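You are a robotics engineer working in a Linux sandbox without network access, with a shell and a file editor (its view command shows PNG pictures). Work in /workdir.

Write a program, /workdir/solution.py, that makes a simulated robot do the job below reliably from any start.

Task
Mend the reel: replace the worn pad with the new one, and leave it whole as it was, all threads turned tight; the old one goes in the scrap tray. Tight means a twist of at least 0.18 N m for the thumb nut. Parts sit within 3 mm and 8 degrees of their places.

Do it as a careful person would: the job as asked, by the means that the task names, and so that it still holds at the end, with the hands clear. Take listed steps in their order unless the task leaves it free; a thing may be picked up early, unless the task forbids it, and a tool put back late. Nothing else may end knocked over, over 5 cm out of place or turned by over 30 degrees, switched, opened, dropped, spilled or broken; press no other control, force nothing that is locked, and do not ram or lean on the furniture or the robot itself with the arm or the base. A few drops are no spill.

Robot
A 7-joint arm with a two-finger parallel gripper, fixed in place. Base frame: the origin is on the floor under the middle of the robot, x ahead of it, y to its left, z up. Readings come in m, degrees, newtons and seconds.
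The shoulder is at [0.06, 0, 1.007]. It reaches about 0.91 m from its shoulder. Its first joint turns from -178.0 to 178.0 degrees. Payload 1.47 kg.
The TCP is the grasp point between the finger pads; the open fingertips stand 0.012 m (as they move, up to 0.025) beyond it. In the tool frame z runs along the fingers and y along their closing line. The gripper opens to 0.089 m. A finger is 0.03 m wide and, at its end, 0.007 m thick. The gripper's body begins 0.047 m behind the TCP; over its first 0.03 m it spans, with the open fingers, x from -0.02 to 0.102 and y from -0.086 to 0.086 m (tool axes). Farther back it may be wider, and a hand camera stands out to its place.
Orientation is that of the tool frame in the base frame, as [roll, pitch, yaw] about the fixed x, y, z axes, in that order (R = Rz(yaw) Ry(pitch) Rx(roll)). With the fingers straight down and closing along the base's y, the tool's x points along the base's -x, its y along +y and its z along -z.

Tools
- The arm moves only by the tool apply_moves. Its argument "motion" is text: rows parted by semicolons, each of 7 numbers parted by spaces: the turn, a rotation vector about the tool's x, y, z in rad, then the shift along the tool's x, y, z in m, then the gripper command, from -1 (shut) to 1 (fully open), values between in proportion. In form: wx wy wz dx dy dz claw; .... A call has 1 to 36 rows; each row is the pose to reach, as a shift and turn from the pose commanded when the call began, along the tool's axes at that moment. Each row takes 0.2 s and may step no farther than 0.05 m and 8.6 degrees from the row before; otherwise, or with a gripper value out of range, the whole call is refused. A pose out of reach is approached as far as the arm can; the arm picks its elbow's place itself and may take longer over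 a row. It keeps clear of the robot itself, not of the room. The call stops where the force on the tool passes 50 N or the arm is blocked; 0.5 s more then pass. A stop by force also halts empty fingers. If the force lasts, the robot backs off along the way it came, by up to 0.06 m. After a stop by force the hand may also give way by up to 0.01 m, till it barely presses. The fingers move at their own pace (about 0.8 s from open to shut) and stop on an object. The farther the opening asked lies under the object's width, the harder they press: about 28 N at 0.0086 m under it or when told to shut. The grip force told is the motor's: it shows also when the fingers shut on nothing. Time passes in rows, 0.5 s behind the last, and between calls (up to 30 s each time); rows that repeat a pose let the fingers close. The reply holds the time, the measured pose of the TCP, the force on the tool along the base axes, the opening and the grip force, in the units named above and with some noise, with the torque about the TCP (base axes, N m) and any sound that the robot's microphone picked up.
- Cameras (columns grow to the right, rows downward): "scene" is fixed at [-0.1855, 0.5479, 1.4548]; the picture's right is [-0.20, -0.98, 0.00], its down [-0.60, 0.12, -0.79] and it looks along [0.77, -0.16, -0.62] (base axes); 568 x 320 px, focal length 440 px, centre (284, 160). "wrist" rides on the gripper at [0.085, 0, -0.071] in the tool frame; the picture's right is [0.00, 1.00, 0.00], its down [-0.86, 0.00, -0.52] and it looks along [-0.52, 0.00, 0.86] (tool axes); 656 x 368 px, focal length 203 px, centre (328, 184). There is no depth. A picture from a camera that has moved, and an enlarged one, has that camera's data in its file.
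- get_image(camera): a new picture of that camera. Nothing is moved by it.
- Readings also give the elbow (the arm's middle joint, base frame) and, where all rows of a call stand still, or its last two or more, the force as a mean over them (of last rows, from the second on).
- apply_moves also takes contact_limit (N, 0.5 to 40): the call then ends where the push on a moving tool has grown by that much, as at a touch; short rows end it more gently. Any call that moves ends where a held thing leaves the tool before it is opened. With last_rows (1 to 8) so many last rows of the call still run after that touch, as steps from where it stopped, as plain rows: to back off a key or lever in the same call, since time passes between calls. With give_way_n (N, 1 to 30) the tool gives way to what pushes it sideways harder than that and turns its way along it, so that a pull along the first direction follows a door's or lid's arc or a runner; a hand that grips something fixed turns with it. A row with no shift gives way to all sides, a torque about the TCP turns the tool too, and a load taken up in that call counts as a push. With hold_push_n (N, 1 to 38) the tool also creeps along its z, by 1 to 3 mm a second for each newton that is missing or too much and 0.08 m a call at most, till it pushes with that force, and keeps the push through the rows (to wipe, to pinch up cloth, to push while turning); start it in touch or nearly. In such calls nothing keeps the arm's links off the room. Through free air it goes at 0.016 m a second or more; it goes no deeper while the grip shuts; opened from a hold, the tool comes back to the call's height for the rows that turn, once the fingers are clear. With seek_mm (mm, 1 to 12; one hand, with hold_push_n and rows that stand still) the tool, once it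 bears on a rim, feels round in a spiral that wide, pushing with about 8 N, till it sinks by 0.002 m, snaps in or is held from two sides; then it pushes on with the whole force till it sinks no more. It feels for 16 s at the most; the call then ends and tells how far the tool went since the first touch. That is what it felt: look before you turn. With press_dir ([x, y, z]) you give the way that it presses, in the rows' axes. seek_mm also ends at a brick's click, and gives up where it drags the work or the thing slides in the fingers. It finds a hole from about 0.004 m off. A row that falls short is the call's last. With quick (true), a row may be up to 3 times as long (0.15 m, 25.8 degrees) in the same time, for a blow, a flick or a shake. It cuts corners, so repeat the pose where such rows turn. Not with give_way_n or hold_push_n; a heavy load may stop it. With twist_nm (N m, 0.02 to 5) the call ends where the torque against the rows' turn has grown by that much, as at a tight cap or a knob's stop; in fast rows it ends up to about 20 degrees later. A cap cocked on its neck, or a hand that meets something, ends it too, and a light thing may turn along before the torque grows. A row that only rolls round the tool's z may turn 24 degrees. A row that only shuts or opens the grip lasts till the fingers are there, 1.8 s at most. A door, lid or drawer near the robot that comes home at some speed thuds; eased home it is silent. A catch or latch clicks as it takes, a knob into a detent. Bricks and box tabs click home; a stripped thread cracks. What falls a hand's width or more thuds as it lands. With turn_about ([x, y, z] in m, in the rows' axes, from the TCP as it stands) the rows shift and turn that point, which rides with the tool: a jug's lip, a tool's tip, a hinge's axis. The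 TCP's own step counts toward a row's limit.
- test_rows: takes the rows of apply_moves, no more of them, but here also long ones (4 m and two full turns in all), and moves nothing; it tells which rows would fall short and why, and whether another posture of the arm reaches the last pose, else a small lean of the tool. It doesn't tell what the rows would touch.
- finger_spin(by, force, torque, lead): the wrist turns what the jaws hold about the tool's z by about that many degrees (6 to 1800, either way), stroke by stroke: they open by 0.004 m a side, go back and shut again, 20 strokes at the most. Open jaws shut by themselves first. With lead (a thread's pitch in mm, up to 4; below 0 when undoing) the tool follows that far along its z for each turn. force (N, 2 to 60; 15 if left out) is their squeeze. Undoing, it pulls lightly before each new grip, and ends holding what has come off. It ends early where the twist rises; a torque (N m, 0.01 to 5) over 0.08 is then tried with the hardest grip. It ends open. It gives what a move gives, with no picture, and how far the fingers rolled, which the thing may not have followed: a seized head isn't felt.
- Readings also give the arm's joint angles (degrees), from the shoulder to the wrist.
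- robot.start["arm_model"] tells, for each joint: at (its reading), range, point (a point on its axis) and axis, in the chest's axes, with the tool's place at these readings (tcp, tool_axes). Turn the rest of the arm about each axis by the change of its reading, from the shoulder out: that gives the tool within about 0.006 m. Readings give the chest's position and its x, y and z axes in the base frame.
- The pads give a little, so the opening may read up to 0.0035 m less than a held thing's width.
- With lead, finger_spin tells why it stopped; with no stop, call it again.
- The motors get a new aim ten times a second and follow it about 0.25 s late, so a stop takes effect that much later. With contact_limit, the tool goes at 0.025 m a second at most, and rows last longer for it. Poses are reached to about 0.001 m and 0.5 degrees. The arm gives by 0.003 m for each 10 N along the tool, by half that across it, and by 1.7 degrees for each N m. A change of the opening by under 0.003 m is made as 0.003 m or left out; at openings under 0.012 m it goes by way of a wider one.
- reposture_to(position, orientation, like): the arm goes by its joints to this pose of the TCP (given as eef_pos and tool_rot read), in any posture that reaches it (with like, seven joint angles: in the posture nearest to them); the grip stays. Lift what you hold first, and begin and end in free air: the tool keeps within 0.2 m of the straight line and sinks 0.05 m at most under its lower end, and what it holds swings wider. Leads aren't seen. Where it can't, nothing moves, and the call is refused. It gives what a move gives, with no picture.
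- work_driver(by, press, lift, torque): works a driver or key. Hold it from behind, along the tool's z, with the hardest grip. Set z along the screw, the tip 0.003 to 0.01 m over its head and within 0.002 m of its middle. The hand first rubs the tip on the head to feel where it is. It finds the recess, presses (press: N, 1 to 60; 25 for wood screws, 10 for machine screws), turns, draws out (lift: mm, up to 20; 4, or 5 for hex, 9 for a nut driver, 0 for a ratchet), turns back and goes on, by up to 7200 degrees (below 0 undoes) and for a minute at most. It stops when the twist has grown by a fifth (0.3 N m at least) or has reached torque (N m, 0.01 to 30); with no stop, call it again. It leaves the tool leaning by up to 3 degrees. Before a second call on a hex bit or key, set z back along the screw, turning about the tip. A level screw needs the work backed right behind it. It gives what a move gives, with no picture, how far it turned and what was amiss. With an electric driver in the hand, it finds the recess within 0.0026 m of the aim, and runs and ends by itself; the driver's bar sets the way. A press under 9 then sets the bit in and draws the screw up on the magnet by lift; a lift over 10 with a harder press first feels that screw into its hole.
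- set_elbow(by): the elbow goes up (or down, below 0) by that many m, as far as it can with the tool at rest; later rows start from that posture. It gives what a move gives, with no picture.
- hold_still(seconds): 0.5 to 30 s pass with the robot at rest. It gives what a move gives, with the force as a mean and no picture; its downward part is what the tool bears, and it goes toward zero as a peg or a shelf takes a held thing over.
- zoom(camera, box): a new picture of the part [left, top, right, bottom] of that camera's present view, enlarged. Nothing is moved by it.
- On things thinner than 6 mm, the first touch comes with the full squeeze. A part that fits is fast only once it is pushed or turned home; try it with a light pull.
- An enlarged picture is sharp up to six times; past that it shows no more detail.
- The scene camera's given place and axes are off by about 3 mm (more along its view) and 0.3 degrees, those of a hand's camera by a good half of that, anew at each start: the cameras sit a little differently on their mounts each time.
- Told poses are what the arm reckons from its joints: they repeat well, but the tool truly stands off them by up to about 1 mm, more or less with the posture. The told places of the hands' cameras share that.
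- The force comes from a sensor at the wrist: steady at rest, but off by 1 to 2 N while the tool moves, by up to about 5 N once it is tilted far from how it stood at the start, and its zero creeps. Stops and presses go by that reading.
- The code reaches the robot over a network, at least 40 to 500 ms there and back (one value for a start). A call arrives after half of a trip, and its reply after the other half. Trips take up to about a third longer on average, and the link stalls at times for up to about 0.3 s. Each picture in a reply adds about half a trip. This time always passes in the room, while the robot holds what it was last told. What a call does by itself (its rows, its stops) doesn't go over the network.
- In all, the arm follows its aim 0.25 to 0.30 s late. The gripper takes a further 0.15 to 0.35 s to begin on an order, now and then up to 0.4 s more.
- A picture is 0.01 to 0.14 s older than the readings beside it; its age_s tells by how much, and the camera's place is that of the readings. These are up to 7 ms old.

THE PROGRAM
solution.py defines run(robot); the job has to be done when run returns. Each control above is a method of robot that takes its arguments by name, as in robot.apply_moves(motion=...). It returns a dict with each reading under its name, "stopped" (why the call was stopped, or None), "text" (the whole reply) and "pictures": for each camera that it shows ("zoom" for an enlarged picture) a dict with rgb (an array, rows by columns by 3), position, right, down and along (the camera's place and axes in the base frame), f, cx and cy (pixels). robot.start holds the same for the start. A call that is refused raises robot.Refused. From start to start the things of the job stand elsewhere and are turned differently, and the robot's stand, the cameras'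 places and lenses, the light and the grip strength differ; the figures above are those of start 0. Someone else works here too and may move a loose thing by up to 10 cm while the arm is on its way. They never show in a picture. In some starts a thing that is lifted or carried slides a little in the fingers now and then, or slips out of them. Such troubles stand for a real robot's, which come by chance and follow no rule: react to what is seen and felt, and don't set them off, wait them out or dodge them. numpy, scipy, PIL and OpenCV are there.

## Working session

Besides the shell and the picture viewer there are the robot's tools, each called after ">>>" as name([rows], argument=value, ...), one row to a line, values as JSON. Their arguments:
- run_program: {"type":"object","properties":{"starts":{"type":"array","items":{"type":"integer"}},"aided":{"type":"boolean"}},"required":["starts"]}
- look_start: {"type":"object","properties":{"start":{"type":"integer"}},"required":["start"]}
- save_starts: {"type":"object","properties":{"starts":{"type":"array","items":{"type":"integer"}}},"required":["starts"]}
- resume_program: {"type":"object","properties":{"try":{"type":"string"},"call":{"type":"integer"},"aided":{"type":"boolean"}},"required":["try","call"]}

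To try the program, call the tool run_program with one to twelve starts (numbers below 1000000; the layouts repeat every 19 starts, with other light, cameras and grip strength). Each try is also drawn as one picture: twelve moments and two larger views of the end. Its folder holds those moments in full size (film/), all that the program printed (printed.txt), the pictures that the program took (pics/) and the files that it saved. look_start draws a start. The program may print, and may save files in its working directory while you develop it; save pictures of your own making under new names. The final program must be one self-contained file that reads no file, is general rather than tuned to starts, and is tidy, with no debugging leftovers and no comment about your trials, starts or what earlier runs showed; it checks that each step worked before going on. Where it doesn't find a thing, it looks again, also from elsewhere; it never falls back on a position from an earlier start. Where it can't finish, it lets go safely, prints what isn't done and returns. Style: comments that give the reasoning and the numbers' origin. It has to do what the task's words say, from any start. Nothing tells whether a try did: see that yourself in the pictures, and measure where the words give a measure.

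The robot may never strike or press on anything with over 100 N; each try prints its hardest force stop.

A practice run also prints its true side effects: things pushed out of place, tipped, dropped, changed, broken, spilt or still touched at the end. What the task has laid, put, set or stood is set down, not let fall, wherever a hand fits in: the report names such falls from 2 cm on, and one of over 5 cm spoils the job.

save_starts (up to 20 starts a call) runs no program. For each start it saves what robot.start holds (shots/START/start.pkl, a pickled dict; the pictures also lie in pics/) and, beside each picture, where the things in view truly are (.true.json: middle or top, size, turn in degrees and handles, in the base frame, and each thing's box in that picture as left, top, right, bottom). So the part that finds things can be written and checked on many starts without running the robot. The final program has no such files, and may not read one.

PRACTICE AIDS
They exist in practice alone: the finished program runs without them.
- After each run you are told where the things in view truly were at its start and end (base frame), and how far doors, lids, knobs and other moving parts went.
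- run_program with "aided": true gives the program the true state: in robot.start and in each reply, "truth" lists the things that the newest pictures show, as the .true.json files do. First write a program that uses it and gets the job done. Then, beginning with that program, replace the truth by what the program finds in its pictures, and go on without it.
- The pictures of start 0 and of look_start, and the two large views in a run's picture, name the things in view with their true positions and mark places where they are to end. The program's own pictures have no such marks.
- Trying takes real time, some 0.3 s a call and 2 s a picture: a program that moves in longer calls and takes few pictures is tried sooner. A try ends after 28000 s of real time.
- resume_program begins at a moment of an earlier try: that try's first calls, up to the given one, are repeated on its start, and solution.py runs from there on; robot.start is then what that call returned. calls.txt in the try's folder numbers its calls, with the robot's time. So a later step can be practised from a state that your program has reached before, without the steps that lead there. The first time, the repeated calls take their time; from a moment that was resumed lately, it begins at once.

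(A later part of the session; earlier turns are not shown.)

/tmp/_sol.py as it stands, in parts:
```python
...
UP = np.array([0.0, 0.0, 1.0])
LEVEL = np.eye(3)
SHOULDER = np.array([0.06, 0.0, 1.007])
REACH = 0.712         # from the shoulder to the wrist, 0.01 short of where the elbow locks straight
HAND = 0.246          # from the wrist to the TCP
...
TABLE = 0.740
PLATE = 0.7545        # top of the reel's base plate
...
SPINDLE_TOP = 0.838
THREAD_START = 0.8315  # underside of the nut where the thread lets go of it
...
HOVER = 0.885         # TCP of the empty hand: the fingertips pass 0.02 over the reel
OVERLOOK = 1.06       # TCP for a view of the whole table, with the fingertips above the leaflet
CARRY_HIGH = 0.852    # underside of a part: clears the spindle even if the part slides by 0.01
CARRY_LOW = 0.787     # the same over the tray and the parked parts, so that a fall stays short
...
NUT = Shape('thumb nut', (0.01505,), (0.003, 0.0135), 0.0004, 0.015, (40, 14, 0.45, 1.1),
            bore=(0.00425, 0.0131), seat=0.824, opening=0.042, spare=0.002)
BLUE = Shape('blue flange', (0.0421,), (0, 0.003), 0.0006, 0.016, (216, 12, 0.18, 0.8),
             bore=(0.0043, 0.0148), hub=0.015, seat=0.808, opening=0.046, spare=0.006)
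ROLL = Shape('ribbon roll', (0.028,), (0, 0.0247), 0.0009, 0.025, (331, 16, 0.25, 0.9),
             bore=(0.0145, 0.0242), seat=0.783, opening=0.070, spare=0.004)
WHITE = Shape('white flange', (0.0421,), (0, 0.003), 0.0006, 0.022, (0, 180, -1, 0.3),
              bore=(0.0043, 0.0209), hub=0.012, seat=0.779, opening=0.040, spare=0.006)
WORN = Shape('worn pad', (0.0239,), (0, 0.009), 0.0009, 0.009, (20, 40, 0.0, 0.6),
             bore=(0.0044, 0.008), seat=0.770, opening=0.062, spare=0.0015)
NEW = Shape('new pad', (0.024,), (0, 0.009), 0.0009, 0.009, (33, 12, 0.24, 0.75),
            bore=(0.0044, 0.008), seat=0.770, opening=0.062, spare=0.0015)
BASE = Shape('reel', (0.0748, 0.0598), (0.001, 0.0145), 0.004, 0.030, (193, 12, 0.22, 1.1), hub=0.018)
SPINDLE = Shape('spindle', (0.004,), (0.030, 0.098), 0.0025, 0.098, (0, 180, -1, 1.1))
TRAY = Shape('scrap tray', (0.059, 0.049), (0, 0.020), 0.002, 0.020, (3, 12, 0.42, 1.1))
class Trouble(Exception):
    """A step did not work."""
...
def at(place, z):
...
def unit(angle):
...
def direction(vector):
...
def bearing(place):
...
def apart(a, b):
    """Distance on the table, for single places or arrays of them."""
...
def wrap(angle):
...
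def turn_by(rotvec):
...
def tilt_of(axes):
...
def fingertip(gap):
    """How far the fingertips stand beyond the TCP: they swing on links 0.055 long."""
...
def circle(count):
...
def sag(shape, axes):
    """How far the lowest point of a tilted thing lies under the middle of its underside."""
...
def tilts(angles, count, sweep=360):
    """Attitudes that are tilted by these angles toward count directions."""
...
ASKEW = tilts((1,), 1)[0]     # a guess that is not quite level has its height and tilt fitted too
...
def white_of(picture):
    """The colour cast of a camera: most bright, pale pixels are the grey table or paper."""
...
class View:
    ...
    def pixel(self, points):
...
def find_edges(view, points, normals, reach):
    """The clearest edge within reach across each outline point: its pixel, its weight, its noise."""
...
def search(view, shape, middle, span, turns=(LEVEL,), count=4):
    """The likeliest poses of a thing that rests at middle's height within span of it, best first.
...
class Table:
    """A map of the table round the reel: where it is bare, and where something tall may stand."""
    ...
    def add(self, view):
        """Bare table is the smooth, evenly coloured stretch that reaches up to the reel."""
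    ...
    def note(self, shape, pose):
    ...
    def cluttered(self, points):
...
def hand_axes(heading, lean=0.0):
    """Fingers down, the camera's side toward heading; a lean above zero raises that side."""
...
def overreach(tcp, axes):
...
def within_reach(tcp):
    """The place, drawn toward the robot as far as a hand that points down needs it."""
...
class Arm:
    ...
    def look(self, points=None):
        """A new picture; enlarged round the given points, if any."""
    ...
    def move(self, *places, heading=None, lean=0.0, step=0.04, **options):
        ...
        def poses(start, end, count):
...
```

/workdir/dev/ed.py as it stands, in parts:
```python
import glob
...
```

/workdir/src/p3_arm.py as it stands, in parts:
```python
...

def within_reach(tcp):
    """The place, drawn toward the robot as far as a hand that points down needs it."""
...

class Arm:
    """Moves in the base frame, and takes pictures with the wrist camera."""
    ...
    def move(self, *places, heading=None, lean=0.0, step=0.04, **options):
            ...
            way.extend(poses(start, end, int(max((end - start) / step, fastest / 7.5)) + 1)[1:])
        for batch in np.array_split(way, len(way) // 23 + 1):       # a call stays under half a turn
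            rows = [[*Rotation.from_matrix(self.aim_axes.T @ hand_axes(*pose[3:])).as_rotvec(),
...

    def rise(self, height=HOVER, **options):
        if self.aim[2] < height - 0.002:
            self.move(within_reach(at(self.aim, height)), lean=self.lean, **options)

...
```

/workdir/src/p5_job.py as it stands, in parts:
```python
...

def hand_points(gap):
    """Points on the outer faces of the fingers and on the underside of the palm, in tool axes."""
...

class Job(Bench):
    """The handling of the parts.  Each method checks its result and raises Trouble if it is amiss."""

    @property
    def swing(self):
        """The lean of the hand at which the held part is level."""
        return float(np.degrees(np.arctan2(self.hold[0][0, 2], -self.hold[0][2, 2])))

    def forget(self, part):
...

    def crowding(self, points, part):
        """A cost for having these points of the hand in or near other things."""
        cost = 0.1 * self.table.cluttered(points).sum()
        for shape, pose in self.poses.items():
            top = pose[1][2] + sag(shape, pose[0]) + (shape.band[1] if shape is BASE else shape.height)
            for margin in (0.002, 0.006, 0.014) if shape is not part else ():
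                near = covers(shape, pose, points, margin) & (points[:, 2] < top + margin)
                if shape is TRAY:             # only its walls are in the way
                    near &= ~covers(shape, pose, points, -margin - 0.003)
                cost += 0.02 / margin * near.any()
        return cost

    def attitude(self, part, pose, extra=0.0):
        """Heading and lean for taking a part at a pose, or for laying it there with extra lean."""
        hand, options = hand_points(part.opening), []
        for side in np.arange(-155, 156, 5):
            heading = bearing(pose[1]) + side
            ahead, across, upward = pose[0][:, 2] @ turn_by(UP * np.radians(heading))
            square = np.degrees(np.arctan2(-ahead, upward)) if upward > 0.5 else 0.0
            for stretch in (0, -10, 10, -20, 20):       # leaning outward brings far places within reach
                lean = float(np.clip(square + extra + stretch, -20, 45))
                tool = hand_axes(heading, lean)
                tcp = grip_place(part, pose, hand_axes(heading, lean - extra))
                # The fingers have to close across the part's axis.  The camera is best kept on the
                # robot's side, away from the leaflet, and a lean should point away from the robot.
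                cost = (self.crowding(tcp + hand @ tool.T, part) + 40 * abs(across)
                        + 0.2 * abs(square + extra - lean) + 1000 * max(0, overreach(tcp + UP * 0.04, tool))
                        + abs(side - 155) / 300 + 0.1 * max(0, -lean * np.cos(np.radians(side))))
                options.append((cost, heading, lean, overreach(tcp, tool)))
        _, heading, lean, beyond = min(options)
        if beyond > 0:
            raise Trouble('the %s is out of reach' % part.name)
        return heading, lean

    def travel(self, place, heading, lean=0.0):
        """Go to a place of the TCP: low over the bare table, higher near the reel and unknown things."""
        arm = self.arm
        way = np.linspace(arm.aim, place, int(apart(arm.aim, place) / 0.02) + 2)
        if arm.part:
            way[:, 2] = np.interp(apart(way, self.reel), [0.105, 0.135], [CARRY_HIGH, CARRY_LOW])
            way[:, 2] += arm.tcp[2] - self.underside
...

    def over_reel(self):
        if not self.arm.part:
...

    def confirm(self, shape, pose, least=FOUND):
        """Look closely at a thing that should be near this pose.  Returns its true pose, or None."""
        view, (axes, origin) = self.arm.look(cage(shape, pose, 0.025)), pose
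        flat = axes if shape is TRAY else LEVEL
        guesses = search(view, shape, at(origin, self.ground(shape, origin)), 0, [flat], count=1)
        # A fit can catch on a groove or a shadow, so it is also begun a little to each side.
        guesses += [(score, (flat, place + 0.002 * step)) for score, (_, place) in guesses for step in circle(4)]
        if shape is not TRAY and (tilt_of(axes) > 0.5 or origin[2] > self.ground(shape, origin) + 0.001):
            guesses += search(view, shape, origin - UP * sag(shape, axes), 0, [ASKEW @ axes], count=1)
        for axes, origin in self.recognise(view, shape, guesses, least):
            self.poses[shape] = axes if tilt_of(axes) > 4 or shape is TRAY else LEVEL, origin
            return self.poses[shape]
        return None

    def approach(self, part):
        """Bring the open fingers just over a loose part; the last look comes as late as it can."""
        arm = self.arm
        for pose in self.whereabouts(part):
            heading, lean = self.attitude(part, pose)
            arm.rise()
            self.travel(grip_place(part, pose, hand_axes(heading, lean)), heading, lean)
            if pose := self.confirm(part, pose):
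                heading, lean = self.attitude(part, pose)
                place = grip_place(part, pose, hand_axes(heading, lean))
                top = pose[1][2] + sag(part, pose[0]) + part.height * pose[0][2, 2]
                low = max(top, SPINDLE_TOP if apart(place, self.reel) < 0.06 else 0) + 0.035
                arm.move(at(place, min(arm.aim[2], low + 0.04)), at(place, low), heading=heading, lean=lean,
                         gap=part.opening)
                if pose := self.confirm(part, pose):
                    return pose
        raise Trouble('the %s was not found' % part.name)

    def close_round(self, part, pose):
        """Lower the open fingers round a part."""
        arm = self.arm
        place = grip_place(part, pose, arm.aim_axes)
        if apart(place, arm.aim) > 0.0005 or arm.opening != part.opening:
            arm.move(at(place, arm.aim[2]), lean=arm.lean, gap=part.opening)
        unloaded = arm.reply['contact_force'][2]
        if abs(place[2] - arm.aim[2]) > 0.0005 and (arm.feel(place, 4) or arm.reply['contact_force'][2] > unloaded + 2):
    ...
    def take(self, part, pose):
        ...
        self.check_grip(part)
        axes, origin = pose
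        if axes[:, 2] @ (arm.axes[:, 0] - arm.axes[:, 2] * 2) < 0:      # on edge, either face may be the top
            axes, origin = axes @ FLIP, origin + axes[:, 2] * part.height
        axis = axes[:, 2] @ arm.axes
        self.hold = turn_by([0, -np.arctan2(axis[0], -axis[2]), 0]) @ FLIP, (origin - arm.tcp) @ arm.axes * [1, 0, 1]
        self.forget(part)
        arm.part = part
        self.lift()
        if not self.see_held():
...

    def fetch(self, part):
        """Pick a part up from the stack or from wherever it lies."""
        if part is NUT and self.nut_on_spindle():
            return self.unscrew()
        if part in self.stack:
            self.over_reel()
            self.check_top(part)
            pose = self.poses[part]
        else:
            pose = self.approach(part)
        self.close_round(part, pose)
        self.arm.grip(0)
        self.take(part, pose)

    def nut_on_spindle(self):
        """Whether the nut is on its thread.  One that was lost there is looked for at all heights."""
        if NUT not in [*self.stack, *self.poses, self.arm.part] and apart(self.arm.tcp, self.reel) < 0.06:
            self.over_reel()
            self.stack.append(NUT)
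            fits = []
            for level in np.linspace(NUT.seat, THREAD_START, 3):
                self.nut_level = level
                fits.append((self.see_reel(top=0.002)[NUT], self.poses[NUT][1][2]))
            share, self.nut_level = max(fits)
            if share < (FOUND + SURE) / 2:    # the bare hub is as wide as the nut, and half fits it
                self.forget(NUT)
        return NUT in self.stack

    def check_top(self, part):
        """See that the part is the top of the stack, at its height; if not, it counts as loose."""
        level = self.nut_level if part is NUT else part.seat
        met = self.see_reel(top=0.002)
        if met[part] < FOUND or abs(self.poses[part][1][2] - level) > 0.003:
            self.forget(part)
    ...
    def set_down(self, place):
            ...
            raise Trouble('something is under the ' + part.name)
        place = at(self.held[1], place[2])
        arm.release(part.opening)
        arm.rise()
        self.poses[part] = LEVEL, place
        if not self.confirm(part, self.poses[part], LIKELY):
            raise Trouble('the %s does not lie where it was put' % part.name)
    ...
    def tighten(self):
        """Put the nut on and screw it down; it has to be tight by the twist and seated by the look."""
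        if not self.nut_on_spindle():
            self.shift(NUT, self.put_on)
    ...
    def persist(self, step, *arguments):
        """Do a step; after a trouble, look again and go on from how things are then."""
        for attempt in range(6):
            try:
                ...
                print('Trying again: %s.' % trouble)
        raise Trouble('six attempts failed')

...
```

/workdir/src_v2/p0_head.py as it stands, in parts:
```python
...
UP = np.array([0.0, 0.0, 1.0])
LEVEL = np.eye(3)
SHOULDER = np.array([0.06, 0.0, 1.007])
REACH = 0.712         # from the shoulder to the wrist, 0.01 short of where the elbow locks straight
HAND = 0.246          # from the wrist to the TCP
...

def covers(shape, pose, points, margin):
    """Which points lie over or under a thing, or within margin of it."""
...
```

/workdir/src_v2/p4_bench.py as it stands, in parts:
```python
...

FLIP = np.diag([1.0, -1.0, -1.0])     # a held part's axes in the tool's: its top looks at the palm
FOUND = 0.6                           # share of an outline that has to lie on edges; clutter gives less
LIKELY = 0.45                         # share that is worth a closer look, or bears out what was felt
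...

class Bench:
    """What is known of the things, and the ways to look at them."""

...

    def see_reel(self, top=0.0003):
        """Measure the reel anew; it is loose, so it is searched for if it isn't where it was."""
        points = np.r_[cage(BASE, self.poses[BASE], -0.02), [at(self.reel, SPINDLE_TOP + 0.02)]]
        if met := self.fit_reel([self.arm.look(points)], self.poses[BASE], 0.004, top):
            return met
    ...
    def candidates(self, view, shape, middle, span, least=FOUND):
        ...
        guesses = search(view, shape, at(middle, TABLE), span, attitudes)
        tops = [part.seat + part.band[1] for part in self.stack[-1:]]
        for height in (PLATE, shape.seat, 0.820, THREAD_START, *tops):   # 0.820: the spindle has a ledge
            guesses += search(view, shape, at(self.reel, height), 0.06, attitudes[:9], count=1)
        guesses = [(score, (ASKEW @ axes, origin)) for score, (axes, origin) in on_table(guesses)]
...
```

```bash
cd /workdir && python - <<'E'
import sys; sys.path.insert(0,'dev')
from ed import *
# ---- geometry
sub("""LEVEL = np.eye(3)
""","""LEVEL = np.eye(3)
FLIP = np.diag([1.0, -1.0, -1.0])     # upside down; also a held part's axes in the tool's
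""")
sub("""FLIP = np.diag([1.0, -1.0, -1.0])     # a held part's axes in the tool's: its top looks at the palm
""","")
sub('''def covers(shape, pose, points, margin):''','''def upturned(shape, pose):
    """The pose that fills the same room with the other face on top."""
    return pose[0] @ FLIP, pose[1] + pose[0][:, 2] * shape.height


def resting(shape, pose, height):
    """How a thing comes to lie when it is let go on a level: on a face or on edge, whichever is nearer."""
    axis = pose[0][:, 2]
    axes = turn_by(np.pi / 2 * round(tilt_of(pose[0]) / 90) * unit(direction(axis) + 90))
    return axes, at(pose[1] + (axis - axes[:, 2]) * shape.height / 2, height + sag(shape, axes))


def covers(shape, pose, points, margin):''')
# ---- reach
between("def within_reach(tcp):","class Arm:",'''def within_reach(tcp, axes=FLIP):
    """The place, drawn toward the robot as far as the wrist needs it."""
    wrist = tcp - HAND * axes[:, 2]
    radius = np.sqrt(REACH ** 2 - (wrist[2] - SHOULDER[2]) ** 2)
    return tcp - unit(bearing(wrist)) * max(0.0, apart(wrist, SHOULDER) - radius)


''')
sub("""        for batch in np.array_split(way,""","""        for pose in way[:-1]:                           # a leaning hand swings the wrist out as it turns
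            pose[:3] = within_reach(pose[:3], hand_axes(*pose[3:]))
        for batch in np.array_split(way,""")
sub("""    def rise(self, height=HOVER, **options):
        if self.aim[2] < height - 0.002:
            self.move(within_reach(at(self.aim, height)), lean=self.lean, **options)""",
"""    def rise(self, height=HOVER):
        if self.aim[2] < height - 0.002:
            self.move(within_reach(at(self.aim, height), self.aim_axes), lean=self.lean)""")
# ---- seeing
sub('''class Bench:
''','''def shows_boss(view, pose):
    """Whether the nut's upper face has the rim of the boss on it, which belongs underneath."""
    out = circle(24) @ pose[0].T
    points = pose[1] + pose[0][:, 2] * NUT.band[1] + 0.0085 * out
    normals = view.pixel(points + 0.001 * out) - view.pixel(points)
    _, weights, _ = find_edges(view, points, normals / np.linalg.norm(normals, axis=1, keepdims=True), 0.0018)
    return np.median(weights) > 0.8           # a rim gives 1, grain on the plain face less than half


class Bench:
''')
sub('''    def see_reel(self, top=0.0003):
        """Measure the reel anew; it is loose, so it is searched for if it isn't where it was."""
        points = np.r_[cage(BASE, self.poses[BASE], -0.02), [at(self.reel, SPINDLE_TOP + 0.02)]]
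        if met := self.fit_reel([self.arm.look(points)], self.poses[BASE], 0.004, top):''',
'''    def look_at_reel(self):
        return self.arm.look(np.r_[cage(BASE, self.poses[BASE], -0.02), [at(self.reel, SPINDLE_TOP + 0.02)]])

    def see_reel(self, top=0.0003):
        """Measure the reel anew; it is loose, so it is searched for if it isn't where it was."""
        if met := self.fit_reel([self.look_at_reel()], self.poses[BASE], 0.004, top):''')
sub('''        tops = [part.seat + part.band[1] for part in self.stack[-1:]]
        for height in (PLATE, shape.seat, 0.820, THREAD_START, *tops):   # 0.820: the spindle has a ledge
''','''        # At the reel it may lean steeply against the stack, lie on it, or hang on the spindle.
        guesses += search(view, shape, at(self.reel, PLATE), 0.06, attitudes + tilts((48, 60), 12), count=2)
        tops = [part.seat + part.band[1] for part in self.stack[-1:]]
        for height in (shape.seat, 0.820, THREAD_START, *tops):         # 0.820: the spindle has a ledge
''')
# ---- handling
between("def hand_points(gap):","class Job(Bench):",'''def hand_points(part):
    """Points on the fingers, open and shut on a part, on the palm and round the wrist, in tool axes."""
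    fingers = [(x, side * (gap / 2 + 0.008 + max(0, back - 0.012)), fingertip(gap) - back)
               for gap in (part.opening, part.width - 0.012)
               for x in (-0.015, 0, 0.015) for side in (-1, 1) for back in (0, 0.012, 0.03)]
    palm = itertools.product(np.linspace(-0.02, 0.102, 7), np.linspace(-0.086, 0.086, 9), [-0.047])
    return np.array([*fingers, *palm, *(0.05 * circle(8) - 0.1 * UP)])


def grip_place(part, pose, tool):
    """The TCP that holds a part: at its usual depth, or past its middle if it lies askew."""
    along = tool[:, 2]
    axes, origin = upturned(part, pose) if pose[0][:, 2] @ along > 0 else pose
    askew = 1 + axes[:, 2] @ along
    tips = origin + axes[:, 2] * (part.spare + askew * (part.height / 2 - part.spare)) + along * askew * 0.006
    # A finger is 0.03 wide.  Where it leans, its corner has to clear the table, so that corner grips.
    rise = max(0.0, TABLE + 0.0015 + 0.015 * abs(tool[2, 0]) - tips[2])
    return tips + UP * rise + at(along, 0) * min(2.5 * rise, 0.013) - along * fingertip(part.width)


''')
sub('''    """The handling of the parts.  Each method checks its result and raises Trouble if it is amiss."""

''','''    """The handling of the parts.  Each method checks its result and raises Trouble if it is amiss."""

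    def __init__(self, robot):
        super().__init__(robot)
        self.tried = []                       # headings of the grips that have failed on this part

''')
between("    def crowding(self, points, part):","    def over_reel(self):",'''    def crowding(self, points, part):
        """A cost for having these points of the hand in or near other things."""
        cost = 0.1 * self.table.cluttered(points).sum()
        for shape, pose in self.poses.items():
            heights = points[:, 2] - pose[1][2] - sag(shape, pose[0])
            for margin in (0.002, 0.006, 0.014) if shape is not part else ():
                top = np.where(apart(points, pose[1]) < shape.hub + margin, shape.height, shape.band[1])
                near = covers(shape, pose, points, margin) & (heights < top + margin)
                if shape is TRAY:             # only its walls are in the way
                    near &= ~covers(shape, pose, points, -margin - 0.003)
                cost += 0.02 / margin * near.any()
        return cost

    def attitude(self, part, pose, extra=0.0):
        """Heading and lean for taking a part at a pose, or for laying it there with extra lean.

        The palm clears the table at leans from -30 to 45, so each handling rights a part by up
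        to 75 degrees: from upside down onto its edge, and from its edge onto its face.
        """
        hand, options = hand_points(part), []
        for side in np.arange(-155, 156, 5):
            heading = bearing(pose[1]) + side
            ahead, across, upward = pose[0][:, 2] @ turn_by(UP * np.radians(heading))
            square = np.degrees(np.arctan2(-ahead, upward)) + extra
            # Leaning outward brings far places within reach.
            for lean in np.unique(np.clip(square + np.arange(-20, 21, 10), -30, 45)):
                tool = hand_axes(heading, lean)
                tcp = grip_place(part, pose, tool)
                cost = (self.crowding(tcp + hand @ tool.T, part)
                        + 40 * abs(across) + 0.2 * abs(square - lean)       # the fingers close across its axis
                        + 1000 * max(0, overreach(tcp + UP * 0.04, tool))
                        + 200 * max(0, 0.27 - apart(tcp - HAND * tool[:, 2], SHOULDER))     # the robot's column
                        + abs(side - 155) / 300                             # the camera keeps off the leaflet
                        + 0.1 * max(0, -lean * np.cos(np.radians(side)))    # a lean points away from the robot
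                        + 6 * sum(abs(wrap(2 * (heading - failed))) < 35 for failed in self.tried))
                options.append((cost, heading, lean, overreach(tcp, tool)))
        _, heading, lean, beyond = min(options)
        if beyond > 0:
            raise Trouble('the %s is out of reach' % part.name)
        return heading, lean

    def travel(self, place, heading, lean=0.0):
        """Go to a place of the TCP: low over the bare table, higher near the reel and unknown things."""
        arm = self.arm
        way = np.linspace(arm.aim, place, int(apart(arm.aim, place) / 0.02) + 2)
        if arm.part:
            # The palm of a leaning hand dips by up to 0.002 a degree, and it too has to pass over the reel.
            low = min(CARRY_LOW + 0.002 * max(0, abs(lean) - 5, abs(arm.lean) - 5), CARRY_HIGH)
            way[:, 2] = np.interp(apart(way, self.reel), [0.105, 0.135], [CARRY_HIGH, low])
            way[:, 2] += arm.tcp[2] - self.underside
        else:
            way[:, 2] = HOVER
        beside = way[:, None] + 0.03 * circle(8)
        if apart(arm.aim, place) > 0.05 and self.table.cluttered(beside[2:-2]).all(-1).any():
            way[:, 2] = OVERLOOK - 0.06
        way[-1] = within_reach(at(place, max(place[2], way[-1, 2])), hand_axes(heading, lean))
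        if way[0, 2] < arm.aim[2]:            # no need to come down before setting off
            way = way[1:]
        arm.move(*way, heading=heading, lean=lean, step=0.03)

''')
between("    def confirm(self, shape, pose, least=FOUND):","    def close_round(self, part, pose):",'''    def confirm(self, shape, pose, least=FOUND):
        """Look closely at a thing that should be near this pose.  Returns its true pose, or None."""
        view, inverted = self.arm.look(cage(shape, pose, 0.025)), tilt_of(pose[0]) > 135
        axes, origin = upturned(shape, pose) if inverted else pose      # the outline is alike either way up
        flat = axes if shape is TRAY else LEVEL
        guesses = search(view, shape, at(origin, self.ground(shape, origin)), 0, [flat], count=1)
        # A fit can catch on a groove or a shadow, so it is also begun a little to each side.
        guesses += [(score, (flat, place + 0.002 * step)) for score, (_, place) in guesses for step in circle(4)]
        if shape is not TRAY and (tilt_of(axes) > 0.5 or origin[2] > self.ground(shape, origin) + 0.001):
            guesses += search(view, shape, origin - UP * sag(shape, axes), 0, [ASKEW @ axes], count=1)
        for axes, origin in self.recognise(view, shape, guesses, least):
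            pose = axes if tilt_of(axes) > 4 or shape is TRAY else LEVEL, origin
            if shape is NUT and tilt_of(axes) < 45 and (inverted or shows_boss(view, pose)):
                pose = upturned(shape, pose)
            self.poses[shape] = pose
            return pose
        return None

    def hover(self, part, pose):
        heading, lean = self.attitude(part, pose)
        self.arm.rise()
        self.travel(grip_place(part, pose, hand_axes(heading, lean)), heading, lean)

    def approach(self, part):
        """Bring the open fingers just over a loose part; the last look comes as late as it can."""
        arm = self.arm
        for pose in self.whereabouts(part):
            self.hover(part, pose)
            if pose := self.confirm(part, pose):
                self.hover(part, pose)
                place = grip_place(part, pose, arm.aim_axes)
                top = pose[1][2] + sag(part, pose[0]) + part.height * pose[0][2, 2]
                low = max(top, SPINDLE_TOP if apart(place, self.reel) < 0.06 else 0) + 0.035
                arm.move(at(place, low), lean=arm.lean, gap=part.opening)
                if pose := self.confirm(part, pose):
                    return pose
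        raise Trouble('the %s was not found' % part.name)

''')
sub("""        axes, origin = pose
        if axes[:, 2] @ (arm.axes[:, 0] - arm.axes[:, 2] * 2) < 0:      # on edge, either face may be the top
            axes, origin = axes @ FLIP, origin + axes[:, 2] * part.height
        axis = axes[:, 2] @ arm.axes
        self.hold = turn_by([0, -np.arctan2(axis[0], -axis[2]), 0]) @ FLIP, (origin - arm.tcp) @ arm.axes * [1, 0, 1]
        self.forget(part)
        arm.part = part
""","""        axis, origin = pose[0][:, 2] @ arm.axes, (pose[1] - arm.tcp) @ arm.axes
        self.hold = turn_by([0, -np.arctan2(axis[0], -axis[2]), 0]) @ FLIP, origin * [1, 0, 1]
        self.forget(part)
        arm.part, self.tried = part, []
""")
between("    def fetch(self, part):","    def check_top(self, part):",'''    def fetch(self, part):
        """Pick a part up from the stack or from wherever it lies."""
        if not self.on_spindle(part):
            pose = self.approach(part)
            self.tried.append(self.arm.heading)
        elif part is NUT:
            return self.unscrew()
        else:
            self.over_reel()
            self.check_top(part)
            pose = self.poses[part]
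        self.close_round(part, pose)
        self.arm.grip(0)
        self.take(part, pose)

    def on_spindle(self, part):
        """Whether a part is in the stack.  One that was lost over the reel may have fallen back there."""
        if part not in [*self.stack, *self.poses, self.arm.part] and apart(self.arm.tcp, self.reel) < 0.06:
            self.over_reel()
            view, fits = self.look_at_reel(), [(0.0, NUT.seat)]
            self.stack.append(part)
            for level in np.linspace(NUT.seat, THREAD_START, 3 if part is NUT else 1):
                self.nut_level = level
                if met := self.fit_reel([view], self.poses[BASE], 0.004, top=0.002):
                    fits.append((met[part], self.poses[part][1][2]))
            share, level = max(fits)
            if share < (FOUND + SURE) / 2:    # the blue flange's hub is as wide as the nut, and half fits it
                self.forget(part)
            elif part is NUT:
                self.nut_level = level
        return part in self.stack

''')
sub("if not self.nut_on_spindle():","if not self.on_spindle(NUT):")
sub("""        place = at(self.held[1], place[2])
        arm.release(part.opening)
        arm.rise()
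        self.poses[part] = LEVEL, place
""","""        self.poses[part] = resting(part, self.held, place[2])
        arm.release(part.opening)
        arm.rise()
""")
sub("for attempt in range(6):","for attempt in range(8):")
sub("six attempts failed","eight attempts failed")
E
awk 'length>120 {print FILENAME": "FNR": "length}' src/*.py; ./mk.sh dev dev/hook_miss.py && python dev/smoke.py | tail -7; cat dev/smoke.py; wc -l dev/toy.py dev/fake.py
```

```text
1463 solution.py
t=36 n=28 Trying again: FAKE miss of the thumb nut.
t=124 n=78 Trying again: FAKE miss of the ribbon roll.
t=240 n=163 Trying again: FAKE miss of the white flange.
t=373 n=253 Trying again: FAKE miss of the thumb nut.
t=406 n=272 Done: the reel is whole with the new pad, the nut is tight and the worn pad is in the tray.
real min 1
import sys,importlib.util; sys.path.insert(0,'/workdir/dev')
from toy import *
import builtins, toy as T
T.print=lambda *a:None
sp=importlib.util.spec_from_file_location('sol','/workdir/solution.py'); m=importlib.util.module_from_spec(sp); sys.modules['sol']=m; sp.loader.exec_module(m)
os.makedirs('/tmp/smoke',exist_ok=True); os.chdir('/tmp/smoke'); m.run(Toy(int(sys.argv[1]) if len(sys.argv)>1 else 1))
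  141 dev/toy.py
   24 dev/fake.py
  165 total
```

```bash
cd /workdir && cat > dev/replay.py <<'E'
import sys; sys.path.insert(0,'/workdir/dev')
from lib import *
import pickle,types
SH={s.name:s for s in (NUT,BLUE,ROLL,WHITE,WORN,NEW,BASE,SPINDLE,TRAY)}
def state(d,n,part):
    P=pickle.load(open('runs/'+d+'/log.pkl','rb')); j=Job.__new__(Job); j.tried=[]; j.poses={}; j.nut_level=0.824
    white=white_of([p for p in P if 'find_reel' in p['tag']][0]['pic']); j.table=None
    V=lambda p:mk(p,white,p.get('mount',np.zeros(6)))
    for p in P:
        if p['n']>=n: break
        if p.get('fits') and 'fit_reel' in p['tag']:
            f=p['fits'][-1]; j.stack=[SH[k] for k in f if SH[k] in (NUT,BLUE,ROLL,WHITE,WORN,NEW) and abs(f[k][0][1][2]-SH[k].seat)<0.009 and SH[k] is not part]
            j.poses.update({SH[k]:v[0] for k,v in f.items()})
            if j.table is None: j.table=Table(j.reel)
        elif p.get('fits') and 'confirm' in p['tag']:
            f=max(p['fits'],key=lambda f:list(f.values())[0][1]); k=list(f)[0]; j.poses[SH[k]]=f[k][0]
        elif j.table and p['cam']=='wrist' and p['p'][2]>1.05: j.table.add(V(p))
    t=P[-1]['truth']['scrap tray']; j.poses[TRAY]=(turn_by(UP*np.radians(t['yaw'])),at(t['centre'],TABLE)); j.table.note(TRAY,j.poses[TRAY])
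    j.poses.pop(part,None); p=[p for p in P if p['n']==n][0]
    j.arm=types.SimpleNamespace(part=None,look=lambda *a:V(p)); return j,V(p),p
def show(j,part,pose):
    h,l=j.attitude(part,pose); print('  ',np.round(pose[1],4),'tilt %.0f toward %.0f'%(tilt_of(pose[0]),direction(pose[0][:,2])),'-> heading %.0f side %.0f lean %.0f'%(h,h-bearing(pose[1]),l))
if __name__=='__main__':
    for d,n,part in [('018_start69',65,BLUE),('018_start69',67,BLUE),('018_start69',75,BLUE),('018_start68',81,ROLL)]:
        j,v,p=state(d,n,part); t0=time.time(); print(d,n,p['truth'][TRUE[part]]['centre'],p['truth'][TRUE[part]]['tilt'])
        for pose in itertools.islice(j.candidates(v,part,p['p'] if p['p'][2]<1 else j.reel,0.12 if p['p'][2]<1 else 0.42,0.6 if p['p'][2]<1 else 0.45),3): show(j,part,pose)
        print('  %.1f s'%(time.time()-t0))
    for d,n in [('018_start57',64),('018_start63',248)]:
        j,v,p=state(d,n,NUT); t=p['truth']['thumb nut']; t0=time.time(); pose=j.confirm(NUT,(LEVEL,at(t['centre'],TABLE))); show(j,NUT,pose); print(time.time()-t0)
E
OMP_NUM_THREADS=1 timeout 570 python dev/replay.py 2>&1 | tail -30
```

```text
018_start69 65 [0.302, 0.304, 0.795] 59
   [0.3089 0.3038 0.7893] tilt 59 toward 172 -> heading -14 side -65 lean 45
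  4.5 s
018_start69 67 [0.302, 0.304, 0.795] 59
   [0.3088 0.3038 0.7895] tilt 60 toward 172 -> heading -14 side -65 lean 45
   [0.3411 0.339  0.7401] tilt 5 toward 17 -> heading 90 side 40 lean -1
   [0.3232 0.3144 0.7656] tilt 38 toward -87 -> heading 80 side 30 lean 37
  3.3 s
018_start69 75 [0.302, 0.304, 0.795] 59
   [0.3089 0.3055 0.7872] tilt 59 toward 172 -> heading -14 side -65 lean 45
  3.0 s
018_start68 81 [0.514, 0.382, 0.76] 162
   [0.5144 0.3859 0.7501] tilt 20 toward -97 -> heading 85 side 45 lean 10
  2.9 s
   [0.3316 0.5064 0.755 ] tilt 180 toward 0 -> heading 217 side 155 lean -30
0.07728910446166992
   [0.3916 0.5689 0.755 ] tilt 180 toward 0 -> heading 205 side 145 lean -30
0.07703614234924316
```

```bash
cd /workdir && ls && ls dev src runs | head -120 && wc -l src/*.py && cat mk.sh
```

```text
__pycache__
dev
m1.png
m2.png
mk.sh
pics
runs
shots
solution.py
src
src_v1
src_v2
start0
dev:
arm.py
ba.pkl
ba.py
boss.py
e1.py
e2.py
e3.py
e4.py
e5.py
e6.py
e7.py
ed.py
fake.py
free.py
harness.py
hook_break.py
hook_cramp.py
hook_drop.py
hook_miss.py
hook_tq.py
lib.py
logs.py
mk.sh
mont.py
nutcheck.py
plan.py
rect.py
replay.py
see.py
show.py
smoke.py
spin.py
stat.py
tail.py
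toy.py
tune.py
viz.py
xlib.py

runs:
002_start0
003_start0
004_start0
005_start0
006_start0
007_start1
007_start2
007_start3
008_start10
008_start11
008_start12
008_start13
008_start16
008_start17
008_start18
008_start4
008_start5
008_start6
008_start7
008_start9
009_start19
009_start20
009_start22
009_start24
009_start25
009_start27
009_start30
009_start31
009_start32
009_start34
009_start36
009_start37
010_start21
010_start23
010_start26
010_start27
010_start28
010_start29
010_start33
010_start35
010_start38
010_start39
010_start50
010_start55
011_start21
011_start23
011_start24
011_start26
011_start27
011_start28
011_start29
011_start30
011_start33
011_start35
011_start36
011_start38
012_start21
012_start23
012_start24
012_start26
012_start27
012_start28
012_start29
012_start30
012_start33
012_start35
012_start36
012_start38
013_start57
013_start58
013_start59
013_start60
013_start63
013_start66
013_start68
013_start69
013_start70
013_start72
013_start74
  179 src/p0_head.py
  249 src/p1_vision.py
   91 src/p2_table.py
  179 src/p3_arm.py
  224 src/p4_bench.py
  473 src/p5_job.py
 1395 total
#!/bin/bash
# mk.sh dev [hook] | final
cd /workdir
if [ "$1" = final ]; then cat src/p*.py > solution.py; else cat src/p*.py dev/harness.py dev/tail.py $2 > solution.py; fi
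python -c "import ast;ast.parse(open('solution.py').read())" && wc -l solution.py
```

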